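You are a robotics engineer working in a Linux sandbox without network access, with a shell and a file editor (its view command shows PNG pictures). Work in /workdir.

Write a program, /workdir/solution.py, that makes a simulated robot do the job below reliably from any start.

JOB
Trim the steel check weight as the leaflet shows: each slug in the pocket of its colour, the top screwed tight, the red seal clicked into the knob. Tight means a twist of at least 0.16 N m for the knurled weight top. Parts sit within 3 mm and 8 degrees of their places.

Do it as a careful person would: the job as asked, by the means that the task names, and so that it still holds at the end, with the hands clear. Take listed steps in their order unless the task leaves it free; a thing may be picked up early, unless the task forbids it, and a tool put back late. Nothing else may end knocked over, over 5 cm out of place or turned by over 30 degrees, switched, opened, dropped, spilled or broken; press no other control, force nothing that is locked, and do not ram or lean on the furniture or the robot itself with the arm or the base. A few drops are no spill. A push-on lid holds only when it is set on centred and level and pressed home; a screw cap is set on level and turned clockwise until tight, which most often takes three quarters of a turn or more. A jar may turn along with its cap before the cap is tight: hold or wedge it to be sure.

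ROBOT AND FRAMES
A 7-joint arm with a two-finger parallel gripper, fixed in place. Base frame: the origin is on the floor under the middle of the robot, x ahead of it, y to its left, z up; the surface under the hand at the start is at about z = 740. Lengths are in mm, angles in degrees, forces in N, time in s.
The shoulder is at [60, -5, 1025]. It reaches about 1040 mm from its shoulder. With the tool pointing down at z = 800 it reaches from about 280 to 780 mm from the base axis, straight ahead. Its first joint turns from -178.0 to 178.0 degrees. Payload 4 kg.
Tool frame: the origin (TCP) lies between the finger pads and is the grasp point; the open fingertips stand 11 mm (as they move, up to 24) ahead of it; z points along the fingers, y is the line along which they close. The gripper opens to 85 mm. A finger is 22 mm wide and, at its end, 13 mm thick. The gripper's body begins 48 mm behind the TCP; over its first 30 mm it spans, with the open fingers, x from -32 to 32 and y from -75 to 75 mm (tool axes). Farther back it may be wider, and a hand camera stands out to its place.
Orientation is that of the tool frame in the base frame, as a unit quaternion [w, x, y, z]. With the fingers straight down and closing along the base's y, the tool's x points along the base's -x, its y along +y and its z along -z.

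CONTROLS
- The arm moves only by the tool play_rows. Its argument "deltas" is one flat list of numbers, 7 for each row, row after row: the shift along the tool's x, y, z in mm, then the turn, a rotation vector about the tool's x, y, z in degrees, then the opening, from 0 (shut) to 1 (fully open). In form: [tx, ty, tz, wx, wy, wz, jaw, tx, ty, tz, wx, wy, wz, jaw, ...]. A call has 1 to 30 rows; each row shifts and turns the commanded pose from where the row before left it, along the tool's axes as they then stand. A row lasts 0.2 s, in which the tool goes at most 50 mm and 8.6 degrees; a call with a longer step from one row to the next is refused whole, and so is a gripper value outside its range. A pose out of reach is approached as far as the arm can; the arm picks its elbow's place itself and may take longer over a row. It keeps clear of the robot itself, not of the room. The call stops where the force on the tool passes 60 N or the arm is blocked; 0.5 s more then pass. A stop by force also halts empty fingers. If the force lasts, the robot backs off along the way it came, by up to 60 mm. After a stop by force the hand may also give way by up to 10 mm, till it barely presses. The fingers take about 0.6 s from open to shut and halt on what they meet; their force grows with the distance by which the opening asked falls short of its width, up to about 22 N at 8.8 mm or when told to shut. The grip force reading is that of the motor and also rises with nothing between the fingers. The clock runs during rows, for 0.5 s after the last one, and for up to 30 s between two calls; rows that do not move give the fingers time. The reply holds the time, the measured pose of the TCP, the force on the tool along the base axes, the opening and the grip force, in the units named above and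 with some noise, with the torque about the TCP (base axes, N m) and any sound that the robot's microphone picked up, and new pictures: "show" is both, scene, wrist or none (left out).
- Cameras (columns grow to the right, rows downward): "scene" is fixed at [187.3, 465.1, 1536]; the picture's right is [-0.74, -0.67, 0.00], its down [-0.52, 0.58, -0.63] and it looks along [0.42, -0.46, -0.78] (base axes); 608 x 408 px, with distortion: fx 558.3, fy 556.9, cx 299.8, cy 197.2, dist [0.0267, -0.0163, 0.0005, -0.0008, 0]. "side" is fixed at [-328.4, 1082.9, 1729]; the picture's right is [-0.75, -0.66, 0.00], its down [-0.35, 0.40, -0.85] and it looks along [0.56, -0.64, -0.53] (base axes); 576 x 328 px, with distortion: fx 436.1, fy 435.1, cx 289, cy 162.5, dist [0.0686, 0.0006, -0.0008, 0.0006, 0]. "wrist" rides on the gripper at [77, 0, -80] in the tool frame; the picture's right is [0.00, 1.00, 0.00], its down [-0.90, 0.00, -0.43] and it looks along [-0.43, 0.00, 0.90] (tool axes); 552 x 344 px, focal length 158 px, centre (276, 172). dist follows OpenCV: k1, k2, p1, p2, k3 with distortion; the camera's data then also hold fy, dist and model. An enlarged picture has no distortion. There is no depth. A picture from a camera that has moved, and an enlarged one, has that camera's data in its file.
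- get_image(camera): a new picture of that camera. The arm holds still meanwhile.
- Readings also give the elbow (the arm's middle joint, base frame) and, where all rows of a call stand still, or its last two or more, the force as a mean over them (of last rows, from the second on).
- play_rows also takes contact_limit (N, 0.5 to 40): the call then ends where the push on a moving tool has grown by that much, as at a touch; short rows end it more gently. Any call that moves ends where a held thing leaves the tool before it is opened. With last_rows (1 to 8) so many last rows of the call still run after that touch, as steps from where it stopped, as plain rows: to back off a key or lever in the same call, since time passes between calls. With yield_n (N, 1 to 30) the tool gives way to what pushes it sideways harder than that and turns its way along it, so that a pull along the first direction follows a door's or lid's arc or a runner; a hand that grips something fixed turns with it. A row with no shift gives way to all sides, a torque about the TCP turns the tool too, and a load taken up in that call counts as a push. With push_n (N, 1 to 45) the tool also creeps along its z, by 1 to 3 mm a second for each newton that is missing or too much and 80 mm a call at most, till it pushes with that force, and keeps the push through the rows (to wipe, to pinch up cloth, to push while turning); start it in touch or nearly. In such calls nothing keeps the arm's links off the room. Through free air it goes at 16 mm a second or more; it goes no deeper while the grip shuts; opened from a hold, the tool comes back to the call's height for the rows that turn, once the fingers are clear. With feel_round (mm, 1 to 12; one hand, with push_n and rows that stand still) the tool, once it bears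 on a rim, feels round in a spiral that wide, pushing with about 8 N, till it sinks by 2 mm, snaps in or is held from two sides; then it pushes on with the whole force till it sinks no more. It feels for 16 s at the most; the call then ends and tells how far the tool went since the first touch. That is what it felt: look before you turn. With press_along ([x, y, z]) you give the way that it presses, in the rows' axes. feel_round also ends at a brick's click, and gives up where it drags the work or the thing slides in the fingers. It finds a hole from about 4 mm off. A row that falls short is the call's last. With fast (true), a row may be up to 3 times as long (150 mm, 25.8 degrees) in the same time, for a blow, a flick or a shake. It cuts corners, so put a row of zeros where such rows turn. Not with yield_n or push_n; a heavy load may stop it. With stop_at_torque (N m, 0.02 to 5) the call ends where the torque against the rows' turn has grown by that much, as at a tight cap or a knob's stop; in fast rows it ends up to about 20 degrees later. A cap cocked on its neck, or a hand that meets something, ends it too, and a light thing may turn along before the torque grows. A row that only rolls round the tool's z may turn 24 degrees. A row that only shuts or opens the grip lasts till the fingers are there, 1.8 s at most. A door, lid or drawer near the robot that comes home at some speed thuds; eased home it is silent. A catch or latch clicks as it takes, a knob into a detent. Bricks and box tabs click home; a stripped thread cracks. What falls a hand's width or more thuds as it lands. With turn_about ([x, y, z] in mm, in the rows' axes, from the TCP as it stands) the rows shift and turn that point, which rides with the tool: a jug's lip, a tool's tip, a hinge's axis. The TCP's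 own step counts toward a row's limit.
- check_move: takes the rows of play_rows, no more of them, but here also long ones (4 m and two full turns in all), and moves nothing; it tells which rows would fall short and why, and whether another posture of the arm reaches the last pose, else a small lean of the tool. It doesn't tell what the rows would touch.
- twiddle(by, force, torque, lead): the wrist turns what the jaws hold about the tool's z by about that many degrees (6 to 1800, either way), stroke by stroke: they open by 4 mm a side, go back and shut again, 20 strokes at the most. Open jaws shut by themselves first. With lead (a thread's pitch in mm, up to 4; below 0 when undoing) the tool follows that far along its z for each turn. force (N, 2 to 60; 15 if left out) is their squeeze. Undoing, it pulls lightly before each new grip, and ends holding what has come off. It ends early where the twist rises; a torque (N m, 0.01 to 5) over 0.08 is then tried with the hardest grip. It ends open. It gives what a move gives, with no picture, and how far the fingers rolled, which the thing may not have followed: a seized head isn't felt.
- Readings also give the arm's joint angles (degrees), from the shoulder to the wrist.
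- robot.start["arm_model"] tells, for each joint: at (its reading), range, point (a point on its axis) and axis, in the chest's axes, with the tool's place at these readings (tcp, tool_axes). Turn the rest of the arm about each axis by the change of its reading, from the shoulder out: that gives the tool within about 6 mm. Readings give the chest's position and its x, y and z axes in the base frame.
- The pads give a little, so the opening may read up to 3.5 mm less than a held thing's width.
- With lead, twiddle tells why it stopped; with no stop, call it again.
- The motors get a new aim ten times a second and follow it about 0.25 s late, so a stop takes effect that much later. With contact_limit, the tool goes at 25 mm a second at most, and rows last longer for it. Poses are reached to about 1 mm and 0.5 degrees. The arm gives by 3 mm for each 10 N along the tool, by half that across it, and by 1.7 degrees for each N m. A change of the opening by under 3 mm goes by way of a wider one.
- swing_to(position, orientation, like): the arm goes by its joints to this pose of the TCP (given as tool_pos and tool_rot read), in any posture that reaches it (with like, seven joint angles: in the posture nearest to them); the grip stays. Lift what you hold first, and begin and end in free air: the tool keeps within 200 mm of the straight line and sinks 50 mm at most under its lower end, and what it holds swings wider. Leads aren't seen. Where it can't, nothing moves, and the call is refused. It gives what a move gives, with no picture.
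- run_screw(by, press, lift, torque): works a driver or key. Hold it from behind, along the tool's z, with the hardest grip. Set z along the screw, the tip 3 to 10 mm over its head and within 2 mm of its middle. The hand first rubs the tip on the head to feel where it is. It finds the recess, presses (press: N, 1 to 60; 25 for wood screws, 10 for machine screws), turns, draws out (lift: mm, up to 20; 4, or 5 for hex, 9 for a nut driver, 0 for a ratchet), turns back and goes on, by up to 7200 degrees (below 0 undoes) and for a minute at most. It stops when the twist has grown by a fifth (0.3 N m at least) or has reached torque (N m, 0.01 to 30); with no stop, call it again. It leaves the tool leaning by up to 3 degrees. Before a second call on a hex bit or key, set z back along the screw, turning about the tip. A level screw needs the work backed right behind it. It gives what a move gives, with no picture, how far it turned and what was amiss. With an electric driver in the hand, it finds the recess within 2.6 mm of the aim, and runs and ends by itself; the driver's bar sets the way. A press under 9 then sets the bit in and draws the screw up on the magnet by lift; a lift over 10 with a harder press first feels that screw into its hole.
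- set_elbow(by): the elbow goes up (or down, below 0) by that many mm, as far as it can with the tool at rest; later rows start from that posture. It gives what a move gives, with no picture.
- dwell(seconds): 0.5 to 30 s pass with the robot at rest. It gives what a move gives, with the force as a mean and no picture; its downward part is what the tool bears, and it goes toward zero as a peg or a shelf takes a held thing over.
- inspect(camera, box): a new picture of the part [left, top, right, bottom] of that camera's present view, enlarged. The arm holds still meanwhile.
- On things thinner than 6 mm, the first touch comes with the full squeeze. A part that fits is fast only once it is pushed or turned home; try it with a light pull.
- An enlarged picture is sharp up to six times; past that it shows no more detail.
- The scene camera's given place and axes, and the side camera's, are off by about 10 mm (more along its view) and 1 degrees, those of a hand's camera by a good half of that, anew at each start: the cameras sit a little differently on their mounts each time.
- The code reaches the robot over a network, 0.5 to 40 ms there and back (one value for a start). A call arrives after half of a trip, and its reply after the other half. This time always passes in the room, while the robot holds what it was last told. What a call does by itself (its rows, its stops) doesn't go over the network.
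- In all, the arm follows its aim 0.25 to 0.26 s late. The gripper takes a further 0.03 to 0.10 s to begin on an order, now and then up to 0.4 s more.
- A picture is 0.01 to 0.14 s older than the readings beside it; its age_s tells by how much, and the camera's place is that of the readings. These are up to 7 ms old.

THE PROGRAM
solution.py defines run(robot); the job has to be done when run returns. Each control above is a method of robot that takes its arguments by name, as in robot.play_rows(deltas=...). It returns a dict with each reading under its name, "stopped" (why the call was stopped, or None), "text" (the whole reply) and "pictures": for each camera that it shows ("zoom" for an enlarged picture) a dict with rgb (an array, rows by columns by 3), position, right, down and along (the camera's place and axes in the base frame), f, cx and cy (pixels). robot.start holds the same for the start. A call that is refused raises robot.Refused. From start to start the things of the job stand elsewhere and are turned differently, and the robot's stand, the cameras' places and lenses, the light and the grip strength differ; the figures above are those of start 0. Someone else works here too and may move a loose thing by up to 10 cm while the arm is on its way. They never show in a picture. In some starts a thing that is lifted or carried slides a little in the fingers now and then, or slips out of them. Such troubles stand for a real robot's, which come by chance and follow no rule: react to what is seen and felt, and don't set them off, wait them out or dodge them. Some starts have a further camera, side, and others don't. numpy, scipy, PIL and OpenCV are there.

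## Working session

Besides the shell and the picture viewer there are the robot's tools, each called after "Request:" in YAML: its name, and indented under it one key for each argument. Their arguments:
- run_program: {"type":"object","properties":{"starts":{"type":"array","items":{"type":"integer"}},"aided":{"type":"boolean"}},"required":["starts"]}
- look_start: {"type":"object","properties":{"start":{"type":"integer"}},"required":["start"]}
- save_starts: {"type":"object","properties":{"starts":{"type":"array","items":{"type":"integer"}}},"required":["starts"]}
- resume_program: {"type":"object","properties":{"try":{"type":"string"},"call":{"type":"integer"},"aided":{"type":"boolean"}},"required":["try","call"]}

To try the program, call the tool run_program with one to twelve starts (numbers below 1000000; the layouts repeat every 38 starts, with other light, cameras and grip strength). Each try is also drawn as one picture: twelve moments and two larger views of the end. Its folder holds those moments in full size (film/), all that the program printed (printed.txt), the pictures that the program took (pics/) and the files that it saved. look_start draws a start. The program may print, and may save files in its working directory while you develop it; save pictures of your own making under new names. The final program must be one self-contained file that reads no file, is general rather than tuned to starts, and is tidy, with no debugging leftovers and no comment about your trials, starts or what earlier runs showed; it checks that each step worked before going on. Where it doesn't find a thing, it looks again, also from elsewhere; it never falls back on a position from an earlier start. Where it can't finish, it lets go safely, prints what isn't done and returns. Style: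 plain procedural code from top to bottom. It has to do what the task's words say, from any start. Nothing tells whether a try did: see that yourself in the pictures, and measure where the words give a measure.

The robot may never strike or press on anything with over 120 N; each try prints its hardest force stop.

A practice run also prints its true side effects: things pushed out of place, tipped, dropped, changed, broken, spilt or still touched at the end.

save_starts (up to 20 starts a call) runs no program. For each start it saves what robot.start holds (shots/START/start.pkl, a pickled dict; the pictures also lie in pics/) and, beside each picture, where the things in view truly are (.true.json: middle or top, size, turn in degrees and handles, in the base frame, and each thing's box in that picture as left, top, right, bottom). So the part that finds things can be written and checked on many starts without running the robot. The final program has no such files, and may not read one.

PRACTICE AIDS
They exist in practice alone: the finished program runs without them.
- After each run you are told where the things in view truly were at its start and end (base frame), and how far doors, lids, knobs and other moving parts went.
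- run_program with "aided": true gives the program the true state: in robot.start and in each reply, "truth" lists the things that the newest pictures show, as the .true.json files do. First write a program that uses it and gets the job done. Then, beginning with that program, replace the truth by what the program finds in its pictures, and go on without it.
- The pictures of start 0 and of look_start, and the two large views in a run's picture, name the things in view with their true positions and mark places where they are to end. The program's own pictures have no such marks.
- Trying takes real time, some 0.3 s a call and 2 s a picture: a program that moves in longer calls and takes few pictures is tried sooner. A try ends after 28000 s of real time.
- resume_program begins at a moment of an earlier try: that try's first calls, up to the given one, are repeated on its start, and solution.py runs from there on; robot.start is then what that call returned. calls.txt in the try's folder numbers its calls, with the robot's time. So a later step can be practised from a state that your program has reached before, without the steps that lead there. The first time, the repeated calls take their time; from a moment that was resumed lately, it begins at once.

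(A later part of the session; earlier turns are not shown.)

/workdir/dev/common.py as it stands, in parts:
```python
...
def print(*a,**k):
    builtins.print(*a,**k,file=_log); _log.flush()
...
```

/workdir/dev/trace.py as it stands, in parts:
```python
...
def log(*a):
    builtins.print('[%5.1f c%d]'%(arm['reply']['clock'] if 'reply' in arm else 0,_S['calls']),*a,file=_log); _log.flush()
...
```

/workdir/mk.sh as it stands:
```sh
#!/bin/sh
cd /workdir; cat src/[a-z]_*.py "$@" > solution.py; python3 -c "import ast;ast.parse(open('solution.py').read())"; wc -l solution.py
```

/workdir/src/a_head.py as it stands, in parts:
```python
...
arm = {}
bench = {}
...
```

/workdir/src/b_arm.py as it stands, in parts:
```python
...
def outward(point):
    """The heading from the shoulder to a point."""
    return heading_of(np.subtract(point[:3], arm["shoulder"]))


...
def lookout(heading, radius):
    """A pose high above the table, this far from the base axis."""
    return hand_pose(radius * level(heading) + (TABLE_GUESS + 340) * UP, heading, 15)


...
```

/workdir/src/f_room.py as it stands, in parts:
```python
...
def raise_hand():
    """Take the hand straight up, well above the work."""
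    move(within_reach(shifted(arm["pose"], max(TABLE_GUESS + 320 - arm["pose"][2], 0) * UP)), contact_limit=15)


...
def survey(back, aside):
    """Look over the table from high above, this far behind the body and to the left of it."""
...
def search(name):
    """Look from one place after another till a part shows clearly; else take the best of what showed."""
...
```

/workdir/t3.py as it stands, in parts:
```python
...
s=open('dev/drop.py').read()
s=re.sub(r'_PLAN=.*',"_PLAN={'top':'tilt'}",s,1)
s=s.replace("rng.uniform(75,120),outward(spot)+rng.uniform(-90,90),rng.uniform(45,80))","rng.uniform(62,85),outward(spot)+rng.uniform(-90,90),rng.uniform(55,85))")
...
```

Request:
run_program:
  starts: [88,89,90,91,92,93,94,95,96,97,98,99]
  aided: true

```text
start 88: the program ran to its end; ended at 453 s after 360 calls; force stops 0; side effects: none; picture: runs/037_start88/film.png
truly, at the start (base frame, mm): red tipped slug middle [500.0, 274.0, 754.0], turned -159.0 degrees; blue tipped slug middle [478.0, 207.0, 754.0], turned 78.0 degrees; green tipped slug middle [676.0, 283.0, 754.0], turned 127.0 degrees; yellow tipped slug middle [706.0, 249.0, 754.0], turned 123.0 degrees; knurled weight top middle [673.0, -41.0, 768.0], turned 179.0 degrees; red seal middle [598.0, 37.0, 748.0], turned -150.0 degrees; red plug middle [215.0, -320.0, 747.0], turned 90.0 degrees
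truly, at the end (base frame, mm): red tipped slug middle [597.0, 202.0, 834.0], turned -138.0 degrees; blue tipped slug middle [597.0, 178.0, 834.0], turned 63.0 degrees; green tipped slug middle [573.0, 177.0, 834.0], turned 116.0 degrees; knurled weight top middle [585.0, 190.0, 852.0], turned -162.0 degrees; red seal middle [585.0, 190.0, 882.0], turned -131.0 degrees; check weight body middle [585.0, 190.0, 788.0], turned -91.0 degrees; slug holder middle [595.0, 340.0, 747.0], turned -90.0 degrees; check weight leaflet middle [855.0, 188.0, 873.0], turned -85.0 degrees
The top was screwed on by 3.0 turns, to 0.37 N m.
Done: the slugs are in their pockets, the top is tight and the seal has clicked in.

start 89: the program ran to its end; ended at 405 s after 327 calls; force stops 0; side effects: none; picture: runs/037_start89/film.png
truly, at the start (base frame, mm): red tipped slug middle [493.0, 201.0, 754.0], turned 175.0 degrees; blue tipped slug middle [542.0, 209.0, 754.0], turned -20.0 degrees; green tipped slug middle [746.0, 230.0, 754.0], turned -122.0 degrees; yellow tipped slug middle [504.0, 154.0, 754.0], turned 53.0 degrees; knurled weight top middle [623.0, -50.0, 768.0], turned -163.0 degrees; red seal middle [500.0, 407.0, 748.0], turned 152.0 degrees; check weight body middle [635.0, 140.0, 788.0], turned -90.0 degrees; slug holder middle [645.0, 290.0, 747.0], turned -90.0 degrees
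truly, at the end (base frame, mm): red tipped slug middle [648.0, 152.0, 834.0], turned 174.0 degrees; blue tipped slug middle [648.0, 127.0, 834.0], turned -22.0 degrees; green tipped slug middle [622.0, 127.0, 834.0], turned -124.0 degrees; yellow tipped slug middle [623.0, 153.0, 834.0], turned 55.0 degrees; knurled weight top middle [635.0, 140.0, 852.0], turned -150.0 degrees; red seal middle [635.0, 140.0, 882.0], turned 121.0 degrees; check weight body middle [635.0, 140.0, 788.0], turned -90.0 degrees; slug holder middle [645.0, 290.0, 747.0], turned -90.0 degrees; check weight leaflet middle [918.0, 146.0, 873.0], turned -90.0 degrees
The top was screwed on by 3.0 turns, to 0.34 N m.
Done: the slugs are in their pockets, the top is tight and the seal has clicked in.

start 90: the program ran to its end; ended at 389 s after 303 calls; force stops 0; side effects: none; picture: runs/037_start90/film.png
truly, at the start (base frame, mm): red tipped slug middle [718.0, -7.0, 754.0], turned -178.0 degrees; blue tipped slug middle [568.0, 332.0, 754.0], turned -58.0 degrees; green tipped slug middle [645.0, -70.0, 754.0], turned -52.0 degrees; yellow tipped slug middle [668.0, 336.0, 754.0], turned 14.0 degrees; knurled weight top middle [526.0, 131.0, 768.0], turned -154.0 degrees; red seal middle [669.0, -20.0, 748.0], turned -153.0 degrees; red plug middle [265.0, -420.0, 747.0], turned 90.0 degrees
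truly, at the end (base frame, mm): red tipped slug middle [647.0, 102.0, 834.0], turned -167.0 degrees; blue tipped slug middle [647.0, 77.0, 834.0], turned -81.0 degrees; green tipped slug middle [622.0, 78.0, 834.0], turned -45.0 degrees; yellow tipped slug middle [622.0, 103.0, 834.0], turned -4.0 degrees; knurled weight top middle [635.0, 90.0, 852.0], turned -160.0 degrees; red seal middle [635.0, 90.0, 882.0], turned -114.0 degrees; check weight body middle [635.0, 90.0, 788.0], turned -90.0 degrees; check weight leaflet middle [894.0, 59.0, 873.0], turned -93.0 degrees; slug holder middle [645.0, 240.0, 747.0], turned -90.0 degrees
The top was screwed on by 3.0 turns, to 0.33 N m.
Done: the slugs are in their pockets, the top is tight and the seal has clicked in.

start 91: the program ran to its end; ended at 2506 s after 3145 calls; force stops 0; side effects: trim top on the floor; picture: runs/037_start91/film.png
truly, at the start (base frame, mm): red tipped slug middle [255.0, -646.0, 754.0], turned -81.0 degrees; blue tipped slug middle [204.0, -360.0, 754.0], turned 95.0 degrees; green tipped slug middle [64.0, -697.0, 754.0], turned 141.0 degrees; yellow tipped slug middle [61.0, -604.0, 754.0], turned 87.0 degrees; knurled weight top middle [88.0, -501.0, 768.0], turned 17.0 degrees; red seal middle [246.0, -572.0, 748.0], turned 115.0 degrees
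truly, at the end (base frame, mm): red tipped slug middle [177.0, -598.0, 834.0], turned -100.0 degrees; blue tipped slug middle [159.0, -615.0, 834.0], turned 90.0 degrees; green tipped slug middle [142.0, -598.0, 834.0], turned 149.0 degrees; yellow tipped slug middle [159.0, -579.0, 834.0], turned 160.0 degrees; knurled weight top middle [-737.0, 95.0, 28.0], turned 37.0 degrees; red seal middle [246.0, -572.0, 748.0], turned 115.0 degrees; check weight body middle [159.0, -597.0, 788.0], turned -135.0 degrees; check weight leaflet middle [352.0, -795.0, 873.0], turned -133.0 degrees; slug holder middle [272.0, -498.0, 747.0], turned -135.0 degrees; power bank middle [53.0, -972.0, 748.0], turned -123.0 degrees
Trying the top again: the top has left the fingers
Trying the top again: the top was not found
Trying the top again: the fingers have no room or reach for the top
Trying the top again: the fingers have no room or reach for the top
Trying the top again: the top was not found
Trying the top again: the top was not found
Trying the top again: the fingers have no room or reach for the top
Trying the top again: the top was not found
Trying the top again: the top was not found
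Trying the top again: the top was not found
Trying the top again: the fingers have no room or reach for the top
Trying the top again: the top was not found
Trying the top again: the top was not found
Trying the top again: the fingers have no room or reach for the top
Trying the top again: the top was not found
Trying the top again: the fingers have no room or reach for the top
Trying the top again: the top was not found
Trying the top again: the top was not found
Trying the top again: the top was not found
Trying the top again: the top was not found
Stopped: the top could not be fitted
Not done: top, seal

start 92: the program ran to its end; ended at 420 s after 321 calls; force stops 0; side effects: none; picture: runs/037_start92/film.png
truly, at the start (base frame, mm): red tipped slug middle [170.0, 571.0, 754.0], turned 174.0 degrees; blue tipped slug middle [286.0, 513.0, 754.0], turned -102.0 degrees; green tipped slug middle [255.0, 645.0, 754.0], turned -46.0 degrees; yellow tipped slug middle [323.0, 737.0, 754.0], turned 147.0 degrees; knurled weight top middle [433.0, 543.0, 768.0], turned -151.0 degrees; red seal middle [225.0, 531.0, 748.0], turned -91.0 degrees
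truly, at the end (base frame, mm): red tipped slug middle [315.0, 601.0, 834.0], turned 165.0 degrees; blue tipped slug middle [332.0, 583.0, 834.0], turned -98.0 degrees; green tipped slug middle [315.0, 565.0, 834.0], turned -116.0 degrees; yellow tipped slug middle [296.0, 583.0, 834.0], turned 141.0 degrees; knurled weight top middle [315.0, 583.0, 852.0], turned -145.0 degrees; red seal middle [315.0, 583.0, 882.0], turned -99.0 degrees; check weight body middle [315.0, 583.0, 788.0], turned -45.0 degrees; slug holder middle [216.0, 696.0, 747.0], turned -45.0 degrees; check weight leaflet middle [511.0, 783.0, 873.0], turned -46.0 degrees
The top was screwed on by 3.0 turns, to 0.53 N m.
Done: the slugs are in their pockets, the top is tight and the seal has clicked in.

start 93: the program ran to its end; ended at 394 s after 308 calls; force stops 0; side effects: none; picture: runs/037_start93/film.png
truly, at the start (base frame, mm): red tipped slug middle [364.0, 334.0, 754.0], turned -71.0 degrees; blue tipped slug middle [395.0, 177.0, 754.0], turned -138.0 degrees; green tipped slug middle [375.0, 556.0, 754.0], turned -21.0 degrees; yellow tipped slug middle [309.0, 478.0, 754.0], turned -66.0 degrees; knurled weight top middle [597.0, 238.0, 768.0], turned 49.0 degrees; red seal middle [504.0, 436.0, 748.0], turned -134.0 degrees; pan carrier middle [156.0, 516.0, 748.0], turned -40.0 degrees; balance base middle [25.0, 704.0, 768.0], turned -45.0 degrees; slug holder middle [357.0, 414.0, 747.0], turned -45.0 degrees; round pan middle [279.0, 626.0, 753.0], turned 45.0 degrees; display module middle [190.0, 758.0, 751.0], turned -45.0 degrees
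truly, at the end (base frame, mm): red tipped slug middle [456.0, 319.0, 834.0], turned -33.0 degrees; blue tipped slug middle [474.0, 300.0, 834.0], turned -132.0 degrees; green tipped slug middle [455.0, 283.0, 834.0], turned -46.0 degrees; yellow tipped slug middle [438.0, 301.0, 834.0], turned -91.0 degrees; knurled weight top middle [456.0, 300.0, 852.0], turned 56.0 degrees; red seal middle [456.0, 301.0, 883.0], turned -112.0 degrees; check weight body middle [456.0, 300.0, 788.0], turned -45.0 degrees; slug holder middle [357.0, 414.0, 747.0], turned -45.0 degrees; check weight leaflet middle [665.0, 461.0, 873.0], turned -44.0 degrees
The top was screwed on by 3.0 turns, to 0.43 N m.
Done: the slugs are in their pockets, the top is tight and the seal has clicked in.

start 94: the program ran to its end; ended at 461 s after 323 calls; force stops 0; side effects: none; picture: runs/037_start94/film.png
truly, at the start (base frame, mm): red tipped slug middle [755.0, 146.0, 754.0], turned -123.0 degrees; blue tipped slug middle [741.0, 247.0, 754.0], turned -2.0 degrees; green tipped slug middle [600.0, 278.0, 754.0], turned -149.0 degrees; yellow tipped slug middle [658.0, 93.0, 754.0], turned -110.0 degrees; knurled weight top middle [573.0, -2.0, 768.0], turned -79.0 degrees; red seal middle [775.0, 286.0, 748.0], turned -157.0 degrees; check weight body middle [635.0, 190.0, 788.0], turned -90.0 degrees; slug holder middle [645.0, 340.0, 747.0], turned -90.0 degrees
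truly, at the end (base frame, mm): red tipped slug middle [648.0, 202.0, 834.0], turned -119.0 degrees; blue tipped slug middle [648.0, 177.0, 834.0], turned 91.0 degrees; green tipped slug middle [622.0, 177.0, 834.0], turned 137.0 degrees; yellow tipped slug middle [623.0, 202.0, 834.0], turned -24.0 degrees; knurled weight top middle [635.0, 190.0, 852.0], turned -61.0 degrees; red seal middle [635.0, 190.0, 882.0], turned -154.0 degrees; check weight body middle [635.0, 190.0, 788.0], turned -90.0 degrees; slug holder middle [645.0, 340.0, 747.0], turned -90.0 degrees; check weight leaflet middle [920.0, 200.0, 873.0], turned -91.0 degrees
Trying the blue slug again: the blue slug has left the fingers
The top was screwed on by 3.0 turns, to 0.49 N m.
Done: the slugs are in their pockets, the top is tight and the seal has clicked in.

start 95: the program ran to its end; ended at 454 s after 346 calls; force stops 0; side effects: none; picture: runs/037_start95/film.png
truly, at the start (base frame, mm): red tipped slug middle [213.0, 621.0, 754.0], turned 177.0 degrees; blue tipped slug middle [201.0, 399.0, 754.0], turned 94.0 degrees; green tipped slug middle [324.0, 574.0, 754.0], turned -179.0 degrees; yellow tipped slug middle [-48.0, 590.0, 754.0], turned -99.0 degrees; knurled weight top middle [320.0, 494.0, 768.0], turned -174.0 degrees; red seal middle [142.0, 444.0, 748.0], turned 55.0 degrees; check weight body middle [210.0, 535.0, 788.0], turned 0.0 degrees; slug holder middle [60.0, 545.0, 747.0], turned 0.0 degrees
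truly, at the end (base frame, mm): red tipped slug middle [197.0, 548.0, 834.0], turned 155.0 degrees; blue tipped slug middle [223.0, 547.0, 834.0], turned 81.0 degrees; green tipped slug middle [222.0, 523.0, 834.0], turned -159.0 degrees; yellow tipped slug middle [197.0, 522.0, 834.0], turned -133.0 degrees; knurled weight top middle [210.0, 535.0, 852.0], turned -161.0 degrees; red seal middle [210.0, 535.0, 882.0], turned 25.0 degrees; check weight body middle [210.0, 535.0, 788.0], turned 0.0 degrees; slug holder middle [60.0, 545.0, 747.0], turned 0.0 degrees; check weight leaflet middle [242.0, 805.0, 873.0], turned 6.0 degrees
Trying the red slug again: the red slug has left the fingers
The top was screwed on by 3.0 turns, to 0.32 N m.
Done: the slugs are in their pockets, the top is tight and the seal has clicked in.

start 96: the program ran to its end; ended at 409 s after 318 calls; force stops 0; side effects: none; picture: runs/037_start96/film.png
truly, at the start (base frame, mm): red tipped slug middle [448.0, 118.0, 754.0], turned 111.0 degrees; blue tipped slug middle [433.0, 80.0, 754.0], turned -10.0 degrees; green tipped slug middle [544.0, 274.0, 754.0], turned 4.0 degrees; yellow tipped slug middle [685.0, 402.0, 754.0], turned -84.0 degrees; knurled weight top middle [636.0, 42.0, 768.0], turned -152.0 degrees; red seal middle [486.0, 441.0, 748.0], turned 67.0 degrees; power bank middle [725.0, -150.0, 748.0], turned -78.0 degrees
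truly, at the end (base frame, mm): red tipped slug middle [548.0, 203.0, 834.0], turned 103.0 degrees; blue tipped slug middle [547.0, 178.0, 834.0], turned -7.0 degrees; green tipped slug middle [522.0, 178.0, 834.0], turned -77.0 degrees; yellow tipped slug middle [523.0, 203.0, 834.0], turned -54.0 degrees; knurled weight top middle [535.0, 190.0, 852.0], turned -130.0 degrees; red seal middle [535.0, 190.0, 882.0], turned 45.0 degrees; check weight body middle [535.0, 190.0, 788.0], turned -90.0 degrees; slug holder middle [545.0, 340.0, 747.0], turned -90.0 degrees; check weight leaflet middle [808.0, 167.0, 873.0], turned -91.0 degrees
Trying the green slug again: the green slug has left the fingers
The top was screwed on by 3.0 turns, to 0.47 N m.
Done: the slugs are in their pockets, the top is tight and the seal has clicked in.

start 97: the program ran to its end; ended at 410 s after 317 calls; force stops 0; side effects: none; picture: runs/037_start97/film.png
truly, at the start (base frame, mm): red tipped slug middle [545.0, 351.0, 754.0], turned -107.0 degrees; blue tipped slug middle [631.0, 291.0, 754.0], turned -7.0 degrees; green tipped slug middle [720.0, 185.0, 754.0], turned -71.0 degrees; yellow tipped slug middle [627.0, 180.0, 754.0], turned 152.0 degrees; knurled weight top middle [638.0, -122.0, 768.0], turned 99.0 degrees; red seal middle [664.0, 39.0, 748.0], turned 11.0 degrees; pan carrier middle [525.0, 455.0, 748.0], turned -85.0 degrees; slug holder middle [595.0, 240.0, 747.0], turned -90.0 degrees; check weight body middle [585.0, 90.0, 788.0], turned -90.0 degrees
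truly, at the end (base frame, mm): red tipped slug middle [598.0, 103.0, 834.0], turned -126.0 degrees; blue tipped slug middle [597.0, 78.0, 834.0], turned -91.0 degrees; green tipped slug middle [572.0, 77.0, 834.0], turned -108.0 degrees; knurled weight top middle [585.0, 90.0, 852.0], turned 124.0 degrees; red seal middle [585.0, 90.0, 882.0], turned 24.0 degrees; check weight body middle [585.0, 90.0, 788.0], turned -90.0 degrees; slug holder middle [595.0, 240.0, 747.0], turned -90.0 degrees; check weight leaflet middle [865.0, 79.0, 873.0], turned -90.0 degrees
The top was screwed on by 3.0 turns, to 0.35 N m.
Done: the slugs are in their pockets, the top is tight and the seal has clicked in.

start 98: the program ran to its end; ended at 436 s after 332 calls; force stops 0; side effects: none; picture: runs/037_start98/film.png
truly, at the start (base frame, mm): red tipped slug middle [409.0, 560.0, 754.0], turned 114.0 degrees; blue tipped slug middle [169.0, 692.0, 754.0], turned -138.0 degrees; green tipped slug middle [265.0, 577.0, 754.0], turned -117.0 degrees; yellow tipped slug middle [337.0, 700.0, 754.0], turned -103.0 degrees; knurled weight top middle [346.0, 385.0, 768.0], turned 83.0 degrees; red seal middle [196.0, 727.0, 748.0], turned -153.0 degrees; check weight body middle [315.0, 513.0, 788.0], turned -45.0 degrees; power bank middle [690.0, 406.0, 748.0], turned -33.0 degrees
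truly, at the end (base frame, mm): red tipped slug middle [315.0, 530.0, 834.0], turned 118.0 degrees; blue tipped slug middle [333.0, 513.0, 834.0], turned -145.0 degrees; green tipped slug middle [315.0, 495.0, 834.0], turned -161.0 degrees; yellow tipped slug middle [297.0, 512.0, 834.0], turned -98.0 degrees; knurled weight top middle [315.0, 513.0, 852.0], turned 86.0 degrees; red seal middle [315.0, 513.0, 882.0], turned -164.0 degrees; check weight body middle [315.0, 513.0, 788.0], turned -45.0 degrees; slug holder middle [216.0, 626.0, 747.0], turned -45.0 degrees; check weight leaflet middle [504.0, 719.0, 873.0], turned -48.0 degrees
The top was screwed on by 3.0 turns, to 0.37 N m.
Done: the slugs are in their pockets, the top is tight and the seal has clicked in.

start 99: the program ran to its end; ended at 430 s after 346 calls; force stops 0; side effects: none; picture: runs/037_start99/film.png
truly, at the start (base frame, mm): red tipped slug middle [484.0, 362.0, 754.0], turned -78.0 degrees; blue tipped slug middle [446.0, 354.0, 754.0], turned 106.0 degrees; green tipped slug middle [552.0, 51.0, 754.0], turned 177.0 degrees; yellow tipped slug middle [653.0, 106.0, 754.0], turned -12.0 degrees; knurled weight top middle [482.0, -49.0, 768.0], turned 23.0 degrees; red seal middle [621.0, 370.0, 748.0], turned -32.0 degrees; power bank middle [725.0, -200.0, 748.0], turned -78.0 degrees; check weight body middle [535.0, 140.0, 788.0], turned -90.0 degrees; check weight leaflet middle [806.0, 106.0, 873.0], turned -86.0 degrees
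truly, at the end (base frame, mm): red tipped slug middle [548.0, 153.0, 834.0], turned -106.0 degrees; blue tipped slug middle [547.0, 127.0, 834.0], turned 78.0 degrees; green tipped slug middle [522.0, 128.0, 834.0], turned -120.0 degrees; yellow tipped slug middle [523.0, 153.0, 834.0], turned -12.0 degrees; knurled weight top middle [535.0, 140.0, 852.0], turned 38.0 degrees; red seal middle [535.0, 140.0, 883.0], turned -46.0 degrees; check weight body middle [535.0, 140.0, 788.0], turned -90.0 degrees; slug holder middle [545.0, 290.0, 747.0], turned -90.0 degrees; check weight leaflet middle [806.0, 106.0, 873.0], turned -86.0 degrees
The top was screwed on by 3.0 turns, to 0.31 N m.
Done: the slugs are in their pockets, the top is tight and the seal has clicked in.
```

```bash
cd /workdir && sed -n '/proud yellow/,$p' runs/037_start91/log.txt | cut -c1-190 | head -24; sed -n '1,400p' runs/037_start91/calls.txt | awk '$1>=135 && $1<=160' | tr '\n' ';'; echo; grep -h -A1 "picked top" runs/03[3-7]*/log.txt | grep -B1 "left the" | cut -c1-170; ls runs/037_start91/film
```

```text
[147.9 c131]   proud yellow 0.5
[151.1 c134]   see top mid [  87.6 -501.8  767.9] ax [0.0, 0.0, 1.0] q 0.72 n2 err [-0.4 -0.8 -0.1] tilt 0
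[155.0 c137]   see top mid [  87.4 -500.7  767.9] ax [0.0, 0.0, 1.0] q 0.89 n3 err [-0.6  0.3 -0.1] tilt 0
[159.8 c140]   see top mid [  87.4 -501.3  767.9] ax [0.0, 0.0, 1.0] q 0.79 n4 err [-0.6 -0.3 -0.1] tilt 0
[161.1 c142]   see top mid [  87.6 -501.4  767.9] ax [0.0, 0.0, 1.0] q 0.79 n4 err [-0.4 -0.4 -0.1] tilt 0
[164.7 c144]   feel False [-0.4 -0.4 -0.6]
[167.3 c146] picked top [  87.2 -501.3  840.3  -90.     0. ] held [-0.8 -0.  65.4] w 35.6 cpu 1.0
[167.3 c146]   approach [-80.6   0.2   7. ]
[168.2 c148]    stop: row 7: the held thing left the tool; th thud, thud [87.4, -501.3, 950.8] [-0.4, 0.0, 0.0] [-0.02, -0.01, 0.01]
[171.6 c149] >> Trying the top again: the top has left the fingers
[172.9 c151]    joints set_elbow [-74.4, 31.0, 20.2, 84.1, -11.0, 66.6, 6.3] [  87.4 -501.3  950.8  -89.9    0.3]
[176.1 c154]   proud top None
[178.9 c162]   see seal mid [ 246.8 -572.6  748.4] ax [0.0, 0.0, 1.0] q 0.83 n1 err [ 0.8 -0.6  0.4] tilt 0
[183.1 c170]   see seal mid [ 247.3 -572.4  748.4] ax [0.0, 0.0, 1.0] q 0.77 n2 err [ 1.3 -0.4  0.4] tilt 0
[193.4 c186]   see seal mid [ 246.7 -572.4  748.4] ax [0.0, 0.0, 1.0] q 0.85 n3 err [ 0.7 -0.4  0.4] tilt 0
[198.5 c194]   see seal mid [ 247.8 -572.4  748.4] ax [0.0, 0.0, 1.0] q 0.61 n4 err [ 1.8 -0.4  0.4] tilt 0
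[198.5 c194]   see top mid [ 106.6 -929.2  767.9] ax [0.0, 0.0, -1.0] q 0.62 n1 err [  843.6 -1024.2   739.9] tilt 0
[205.4 c197]   see top mid [  70.7 -958.   775.9] ax [-0.14, 0.99, 0.0] q 0.41 n1 err [  807.7 -1053.    747.9] tilt 0
[214.9 c208]   see seal mid [ 247.  -572.4  748.4] ax [0.0, 0.0, 1.0] q 0.83 n4 err [ 1.  -0.4  0.4] tilt 0
[219.2 c216]   see seal mid [ 246.9 -572.2  748.4] ax [0.0, 0.0, 1.0] q 0.77 n4 err [ 0.9 -0.2  0.4] tilt 0
[228.9 c232]   see seal mid [ 246.7 -572.5  748.4] ax [0.0, 0.0, 1.0] q 0.84 n4 err [ 0.7 -0.5  0.4] tilt 0
[234.2 c240]   see seal mid [ 247.3 -572.4  748.4] ax [0.0, 0.0, 1.0] q 0.67 n4 err [ 1.3 -0.4  0.4] tilt 0
[234.2 c240]   see top mid [ 106.4 -929.7  767.9] ax [0.0, 0.0, -1.0] q 0.62 n1 err [  843.4 -1024.7   739.9] tilt 0
[246.0 c251]   see seal mid [ 246.9 -572.6  748.4] ax [0.0, 0.0, 1.0] q 0.83 n4 err [ 0.9 -0.6  0.4] tilt 0
135 154.1 s play_rows;136 155.0 s play_rows;137 155.0 s inspect;138 158.9 s play_rows;139 159.8 s play_rows;140 159.8 s inspect;141 161.1 s play_rows;142 161.1 s inspect;143 162.2 s play_rows;144 164.7 s play_rows;145 166.2 s play_rows;146 167.3 s play_rows;147 168.2 s play_rows;148 170.1 s play_rows;149 171.6 s dwell;150 172.9 s play_rows;151 173.7 s set_elbow;152 175.2 s play_rows;153 176.1 s play_rows;154 176.1 s inspect;155 178.0 s play_rows;156 178.9 s play_rows;157 178.9 s inspect;158 178.9 s inspect;159 178.9 s inspect;160 178.9 s inspect;
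00_0s.png
01_49s.png
02_126s.png
03_198s.png
04_408s.png
05_630s.png
06_869s.png
07_1076s.png
08_1475s.png
09_1824s.png
10_2380s.png
11_2506s.png
```

View /workdir/runs/037_start91/film.png

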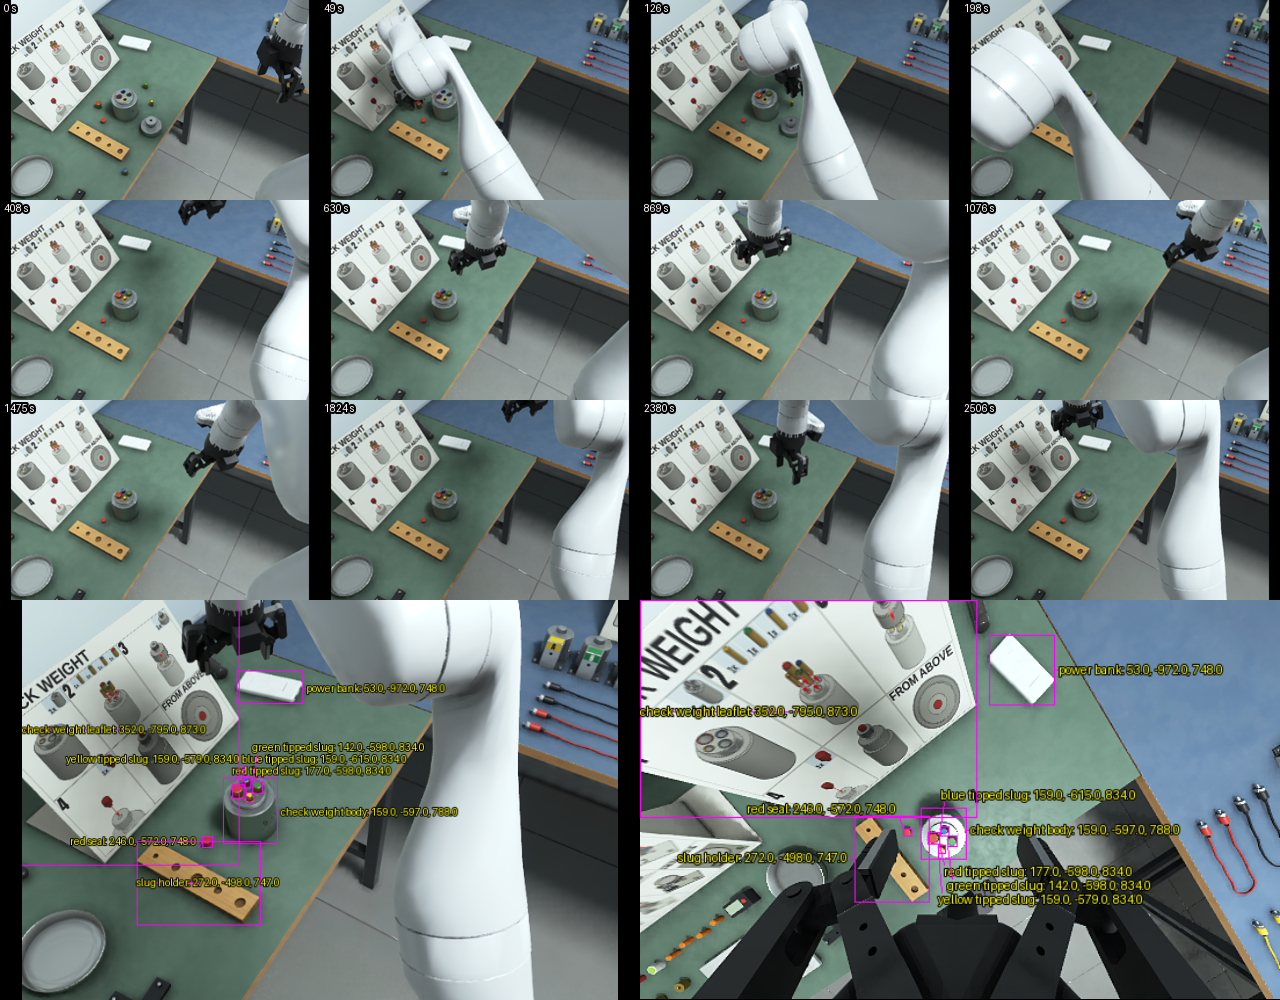

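```bash
cd /workdir && cat > t.py <<'E'
import glob,re,numpy as np
def nums(s): return np.array([float(x) for x in re.findall(r'-?\d+\.?\d*',s)])
n=0
for f in sorted(glob.glob('runs/0[123]*/log.txt')):
    t=open(f).read()
    if 'DROPPED' in t: continue
    L=t.split('\n'); n+=1
    for i,l in enumerate(L):
        if 'the top has left' in l:
            prev=[x for x in L[max(i-6,0):i] if 'left the tool' in x]
            at=nums(prev[-1].split('[')[2]) if prev else None
            pick=[x for x in L[:i] if 'picked top' in x]
            nxt=[x for x in L[i:] if 'see top' in x and 'err' in x][:1]
            tr=None
            if nxt:
                m=re.search(r'mid \[(.*?)\].*err \[(.*?)\] tilt (\d+)',nxt[0]); tr=(nums(m[1])-nums(m[2])).round(),m[3]
            print(f[5:-8],'at',at,'->',tr, None if at is None or tr is None else round(np.hypot(*(tr[0]-at)[:2])), 'DONE' if 'Done:' in t else 'FAIL')
print(n)
E
python3 t.py
```

```text
018_start7 at [637.4 -16.5 941.6] -> None None FAIL
031_start41 at [675.8 -49.2 935.5] -> (array([674., -48., 768.]), '0') 2 DONE
032_start60 at [346.  385.8 840.1] -> (array([363., 400., 768.]), '0') 22 DONE
033_start68 at None -> (array([362.,  24.,  31.]), '125') None FAIL
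033_start73 at [614.1 148.  941.8] -> (array([630., 135., 768.]), '0') 21 DONE
036_start79 at [665.5 -21.5 846.8] -> (array([674., -50., 768.]), '0') 30 DONE
036_start79 at None -> (array([676., -50., 768.]), '0') None DONE
037_start91 at [  87.4 -501.3  950.8] -> (array([-737.,   95.,   28.]), '0') 1017 FAIL
125
```

```bash
cd /workdir && sed -i "s/^_PLAN=.*/_PLAN={'red':'tilt','yellow':'carry','seal':'tilt','top':'tilt'}/" dev/drop.py && cat > dev/force.py <<'E'

# ======== dev: exercise free_arm and full searches
_fa=free_arm; _n=[0]
def free_arm():
    _n[0]+=1
    if _n[0]==1:
        log('forced swing'); raise_hand(); swing(lookout(outward(bench["parts"]["body"]["foot"]), 520))
        for back, aside in ((110, 0), (110, 210), (110, -210), (250, 0), (20, 330), (20, -330), (0, 0)):
            try: survey(back,aside)
            except Trouble as t: log('left out',t)
            log('  view joints',arm['reply']['joint angles'])
    else: _fa()
_sw=swing
def swing(p): log('SWING',p,arm['reply']['joint angles']); _sw(p)
E
./mk.sh dev/trace.py dev/drop.py dev/force.py
```

```text
1682 solution.py
```

Request:
run_program:
  starts: [9,7,17,37,3,0]
  aided: true

```text
start 9: the program ran to its end; ended at 985 s after 1342 calls; force stops 0; side effects: trim yellow on the floor; picture: runs/038_start9/film.png
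truly, at the start (base frame, mm): red tipped slug middle [361.0, -267.0, 754.0], turned 134.0 degrees; blue tipped slug middle [698.0, -104.0, 754.0], turned 118.0 degrees; green tipped slug middle [591.0, -355.0, 754.0], turned -13.0 degrees; yellow tipped slug middle [378.0, -325.0, 754.0], turned 104.0 degrees; knurled weight top middle [425.0, -414.0, 768.0], turned -103.0 degrees; red seal middle [526.0, -197.0, 748.0], turned -161.0 degrees; pan carrier middle [728.0, -14.0, 748.0], turned -130.0 degrees; slug holder middle [626.0, -215.0, 747.0], turned -135.0 degrees; check weight body middle [513.0, -314.0, 788.0], turned -135.0 degrees
truly, at the end (base frame, mm): red tipped slug middle [531.0, -315.0, 834.0], turned 92.0 degrees; blue tipped slug middle [513.0, -332.0, 834.0], turned 99.0 degrees; green tipped slug middle [495.0, -315.0, 834.0], turned -19.0 degrees; yellow tipped slug middle [245.0, -231.0, 14.0], turned -145.0 degrees; knurled weight top middle [425.0, -414.0, 768.0], turned -103.0 degrees; red seal middle [526.0, -197.0, 748.0], turned -161.0 degrees; check weight body middle [513.0, -314.0, 788.0], turned -135.0 degrees; check weight leaflet middle [683.0, -507.0, 873.0], turned -136.0 degrees; slug holder middle [626.0, -215.0, 747.0], turned -135.0 degrees
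Trying the red slug again: dropped on purpose
Trying the yellow slug again: dropped on purpose
Trying the yellow slug again: the yellow slug was not found
Trying the yellow slug again: the yellow slug was not found
Trying the yellow slug again: the yellow slug was not found
Trying the yellow slug again: the yellow slug was not found
Trying the yellow slug again: the yellow slug was not found
Trying the yellow slug again: the yellow slug was not found
Trying the yellow slug again: the yellow slug was not found
Trying the yellow slug again: the yellow slug was not found
Trying the yellow slug again: the yellow slug was not found
Trying the yellow slug again: the yellow slug was not found
Trying the yellow slug again: the yellow slug was not found
Trying the yellow slug again: the yellow slug was not found
Trying the yellow slug again: the yellow slug was not found
Trying the yellow slug again: the yellow slug was not found
Trying the yellow slug again: the yellow slug was not found
Trying the yellow slug again: the yellow slug was not found
Trying the yellow slug again: the yellow slug was not found
Trying the yellow slug again: the yellow slug was not found
Trying the yellow slug again: the yellow slug was not found
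Stopped: the yellow slug could not be fitted
Not done: yellow slug, top, seal

start 7: the program ran to its end; ended at 841 s after 636 calls; force stops 0; side effects: none; picture: runs/038_start7/film.png
truly, at the start (base frame, mm): red tipped slug middle [463.0, 199.0, 754.0], turned 165.0 degrees; blue tipped slug middle [560.0, 314.0, 754.0], turned -67.0 degrees; green tipped slug middle [653.0, 241.0, 754.0], turned -169.0 degrees; yellow tipped slug middle [642.0, 114.0, 754.0], turned -8.0 degrees; knurled weight top middle [649.0, -29.0, 768.0], turned -31.0 degrees; red seal middle [510.0, 397.0, 748.0], turned 81.0 degrees; check weight body middle [527.0, 159.0, 788.0], turned -45.0 degrees; slug holder middle [428.0, 272.0, 747.0], turned -45.0 degrees; check weight leaflet middle [724.0, 365.0, 873.0], turned -46.0 degrees; round pan middle [350.0, 484.0, 753.0], turned 45.0 degrees; pan carrier middle [226.0, 375.0, 748.0], turned -40.0 degrees
truly, at the end (base frame, mm): red tipped slug middle [528.0, 177.0, 834.0], turned -13.0 degrees; blue tipped slug middle [545.0, 159.0, 834.0], turned -82.0 degrees; green tipped slug middle [526.0, 142.0, 834.0], turned -164.0 degrees; yellow tipped slug middle [509.0, 159.0, 834.0], turned 171.0 degrees; knurled weight top middle [527.0, 159.0, 852.0], turned 33.0 degrees; red seal middle [527.0, 159.0, 882.0], turned 99.0 degrees; check weight body middle [527.0, 159.0, 788.0], turned -46.0 degrees; slug holder middle [428.0, 272.0, 747.0], turned -45.0 degrees; check weight leaflet middle [724.0, 365.0, 873.0], turned -46.0 degrees
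Trying the red slug again: dropped on purpose
Trying the yellow slug again: dropped on purpose
Trying the top again: dropped on purpose
The top was screwed on by 3.0 turns, to 0.31 N m.
Trying the seal again: dropped on purpose
Done: the slugs are in their pockets, the top is tight and the seal has clicked in.

start 17: the program ran to its end; ended at 597 s after 474 calls; force stops 0; side effects: none; picture: runs/038_start17/film.png
truly, at the start (base frame, mm): red tipped slug middle [364.0, 334.0, 754.0], turned -71.0 degrees; blue tipped slug middle [395.0, 177.0, 754.0], turned -138.0 degrees; green tipped slug middle [375.0, 556.0, 754.0], turned -21.0 degrees; yellow tipped slug middle [309.0, 478.0, 754.0], turned -66.0 degrees; knurled weight top middle [597.0, 238.0, 768.0], turned 49.0 degrees; red seal middle [504.0, 436.0, 748.0], turned -134.0 degrees; pan carrier middle [156.0, 516.0, 748.0], turned -40.0 degrees
truly, at the end (base frame, mm): red tipped slug middle [457.0, 318.0, 834.0], turned 47.0 degrees; blue tipped slug middle [474.0, 301.0, 834.0], turned -135.0 degrees; green tipped slug middle [456.0, 282.0, 834.0], turned -46.0 degrees; yellow tipped slug middle [438.0, 300.0, 834.0], turned -97.0 degrees; knurled weight top middle [456.0, 300.0, 852.0], turned -13.0 degrees; red seal middle [456.0, 300.0, 882.0], turned -122.0 degrees; check weight body middle [456.0, 300.0, 788.0], turned -45.0 degrees; slug holder middle [357.0, 414.0, 747.0], turned -45.0 degrees; check weight leaflet middle [665.0, 461.0, 873.0], turned -44.0 degrees
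Trying the red slug again: dropped on purpose
Trying the yellow slug again: dropped on purpose
Trying the top again: dropped on purpose
The top was screwed on by 3.0 turns, to 0.33 N m.
Trying the seal again: dropped on purpose
Done: the slugs are in their pockets, the top is tight and the seal has clicked in.

start 37: the program ran to its end; ended at 1587 s after 1282 calls; force stops 0; side effects: none; picture: runs/038_start37/film.png
truly, at the start (base frame, mm): red tipped slug middle [620.0, -312.0, 754.0], turned -4.0 degrees; blue tipped slug middle [436.0, -176.0, 754.0], turned 97.0 degrees; green tipped slug middle [553.0, -342.0, 754.0], turned -113.0 degrees; yellow tipped slug middle [386.0, -301.0, 754.0], turned -12.0 degrees; knurled weight top middle [431.0, -383.0, 768.0], turned 133.0 degrees; red seal middle [479.0, -146.0, 748.0], turned 14.0 degrees; red plug middle [-145.0, -378.0, 747.0], turned 45.0 degrees
truly, at the end (base frame, mm): red tipped slug middle [495.0, -279.0, 834.0], turned 61.0 degrees; blue tipped slug middle [478.0, -297.0, 834.0], turned 94.0 degrees; green tipped slug middle [460.0, -279.0, 834.0], turned -118.0 degrees; yellow tipped slug middle [477.0, -261.0, 834.0], turned -71.0 degrees; knurled weight top middle [315.0, -518.0, 771.0], turned 18.0 degrees; red seal middle [479.0, -146.0, 748.0], turned 14.0 degrees; check weight body middle [477.0, -279.0, 788.0], turned -135.0 degrees; power bank middle [371.0, -654.0, 748.0], turned -123.0 degrees; check weight leaflet middle [632.0, -506.0, 873.0], turned -137.0 degrees
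Trying the red slug again: dropped on purpose
Trying the yellow slug again: dropped on purpose
Trying the top again: dropped on purpose
Trying the top again: the top did not show steadily at one place
Trying the top again: the top did not show steadily at one place
Trying the top again: the top did not show steadily at one place
Trying the top again: the top did not show steadily at one place
Trying the top again: the top did not show steadily at one place
Trying the top again: the top did not show steadily at one place
Trying the top again: the top did not show steadily at one place
Trying the top again: the top did not show steadily at one place
Trying the top again: the top did not show steadily at one place
Trying the top again: the top did not show steadily at one place
Trying the top again: the top did not show steadily at one place
Trying the top again: the top did not show steadily at one place
Trying the top again: the top did not show steadily at one place
Trying the top again: the top did not show steadily at one place
Trying the top again: the top did not show steadily at one place
Trying the top again: the top did not show steadily at one place
Trying the top again: the top did not show steadily at one place
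Trying the top again: the top did not show steadily at one place
Trying the top again: the top did not show steadily at one place
Stopped: the top could not be fitted
Not done: top, seal

start 3: the program ran to its end; ended at 2383 s after 2647 calls; force stops 0; side effects: none; picture: runs/038_start3/film.png
truly, at the start (base frame, mm): red tipped slug middle [724.0, 43.0, 754.0], turned 155.0 degrees; blue tipped slug middle [867.0, 288.0, 754.0], turned -78.0 degrees; green tipped slug middle [552.0, 68.0, 754.0], turned 150.0 degrees; yellow tipped slug middle [690.0, 172.0, 754.0], turned -66.0 degrees; knurled weight top middle [675.0, -50.0, 768.0], turned -50.0 degrees; red seal middle [766.0, 70.0, 748.0], turned -46.0 degrees; pan carrier middle [575.0, 455.0, 748.0], turned -85.0 degrees
truly, at the end (base frame, mm): red tipped slug middle [647.0, 103.0, 834.0], turned -27.0 degrees; blue tipped slug middle [648.0, 77.0, 834.0], turned 19.0 degrees; green tipped slug middle [622.0, 78.0, 834.0], turned 144.0 degrees; yellow tipped slug middle [623.0, 103.0, 834.0], turned 22.0 degrees; knurled weight top middle [537.0, -195.0, 771.0], turned 46.0 degrees; red seal middle [766.0, 70.0, 748.0], turned -46.0 degrees; check weight body middle [635.0, 90.0, 788.0], turned -90.0 degrees; slug holder middle [645.0, 240.0, 747.0], turned -90.0 degrees; check weight leaflet middle [904.0, 48.0, 873.0], turned -87.0 degrees
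Trying the red slug again: dropped on purpose
Trying the yellow slug again: dropped on purpose
Trying the yellow slug again: the yellow slug has left the fingers
Trying the top again: dropped on purpose
Trying the top again: the top has left the fingers
Trying the top again: the fingers have no room or reach for the top
Trying the top again: the top was not found
Trying the top again: the top has left the fingers
Trying the top again: stopped in row 3: the held thing left the tool; the commanded pose is now the measured one
Trying the top again: the fingers have no room or reach for the top
Trying the top again: the top was not found
Trying the top again: the fingers have no room or reach for the top
Trying the top again: the top was not found
Trying the top again: the fingers have no room or reach for the top
Trying the top again: the top was not found
Trying the top again: the fingers have no room or reach for the top
Trying the top again: the top was not found
Trying the top again: the fingers have no room or reach for the top
Trying the top again: the top was not found
Trying the top again: the fingers have no room or reach for the top
Trying the top again: the top was not found
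Trying the top again: the top was not found
Trying the top again: the fingers have no room or reach for the top
Stopped: the top could not be fitted
Not done: top, seal

start 0: the program ran to its end; ended at 757 s after 552 calls; force stops 0; side effects: none; picture: runs/038_start0/film.png
truly, at the start (base frame, mm): red tipped slug middle [510.0, 212.0, 754.0], turned 158.0 degrees; blue tipped slug middle [606.0, 30.0, 754.0], turned 55.0 degrees; green tipped slug middle [699.0, 99.0, 754.0], turned -95.0 degrees; yellow tipped slug middle [663.0, 187.0, 754.0], turned 7.0 degrees; knurled weight top middle [559.0, -54.0, 768.0], turned -49.0 degrees; red seal middle [461.0, 236.0, 748.0], turned 119.0 degrees; check weight body middle [585.0, 140.0, 788.0], turned -90.0 degrees
truly, at the end (base frame, mm): red tipped slug middle [598.0, 152.0, 834.0], turned 109.0 degrees; blue tipped slug middle [597.0, 128.0, 834.0], turned 95.0 degrees; green tipped slug middle [573.0, 128.0, 834.0], turned -98.0 degrees; yellow tipped slug middle [572.0, 153.0, 834.0], turned 27.0 degrees; knurled weight top middle [585.0, 140.0, 852.0], turned -98.0 degrees; red seal middle [585.0, 140.0, 882.0], turned -15.0 degrees; check weight body middle [585.0, 140.0, 788.0], turned -90.0 degrees; slug holder middle [595.0, 290.0, 747.0], turned -90.0 degrees; check weight leaflet middle [870.0, 97.0, 873.0], turned -91.0 degrees
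Trying the red slug again: dropped on purpose
Trying the yellow slug again: dropped on purpose
Trying the top again: dropped on purpose
The top was screwed on by 3.0 turns, to 0.31 N m.
Trying the seal again: dropped on purpose
Done: the slugs are in their pockets, the top is tight and the seal has clicked in.
```

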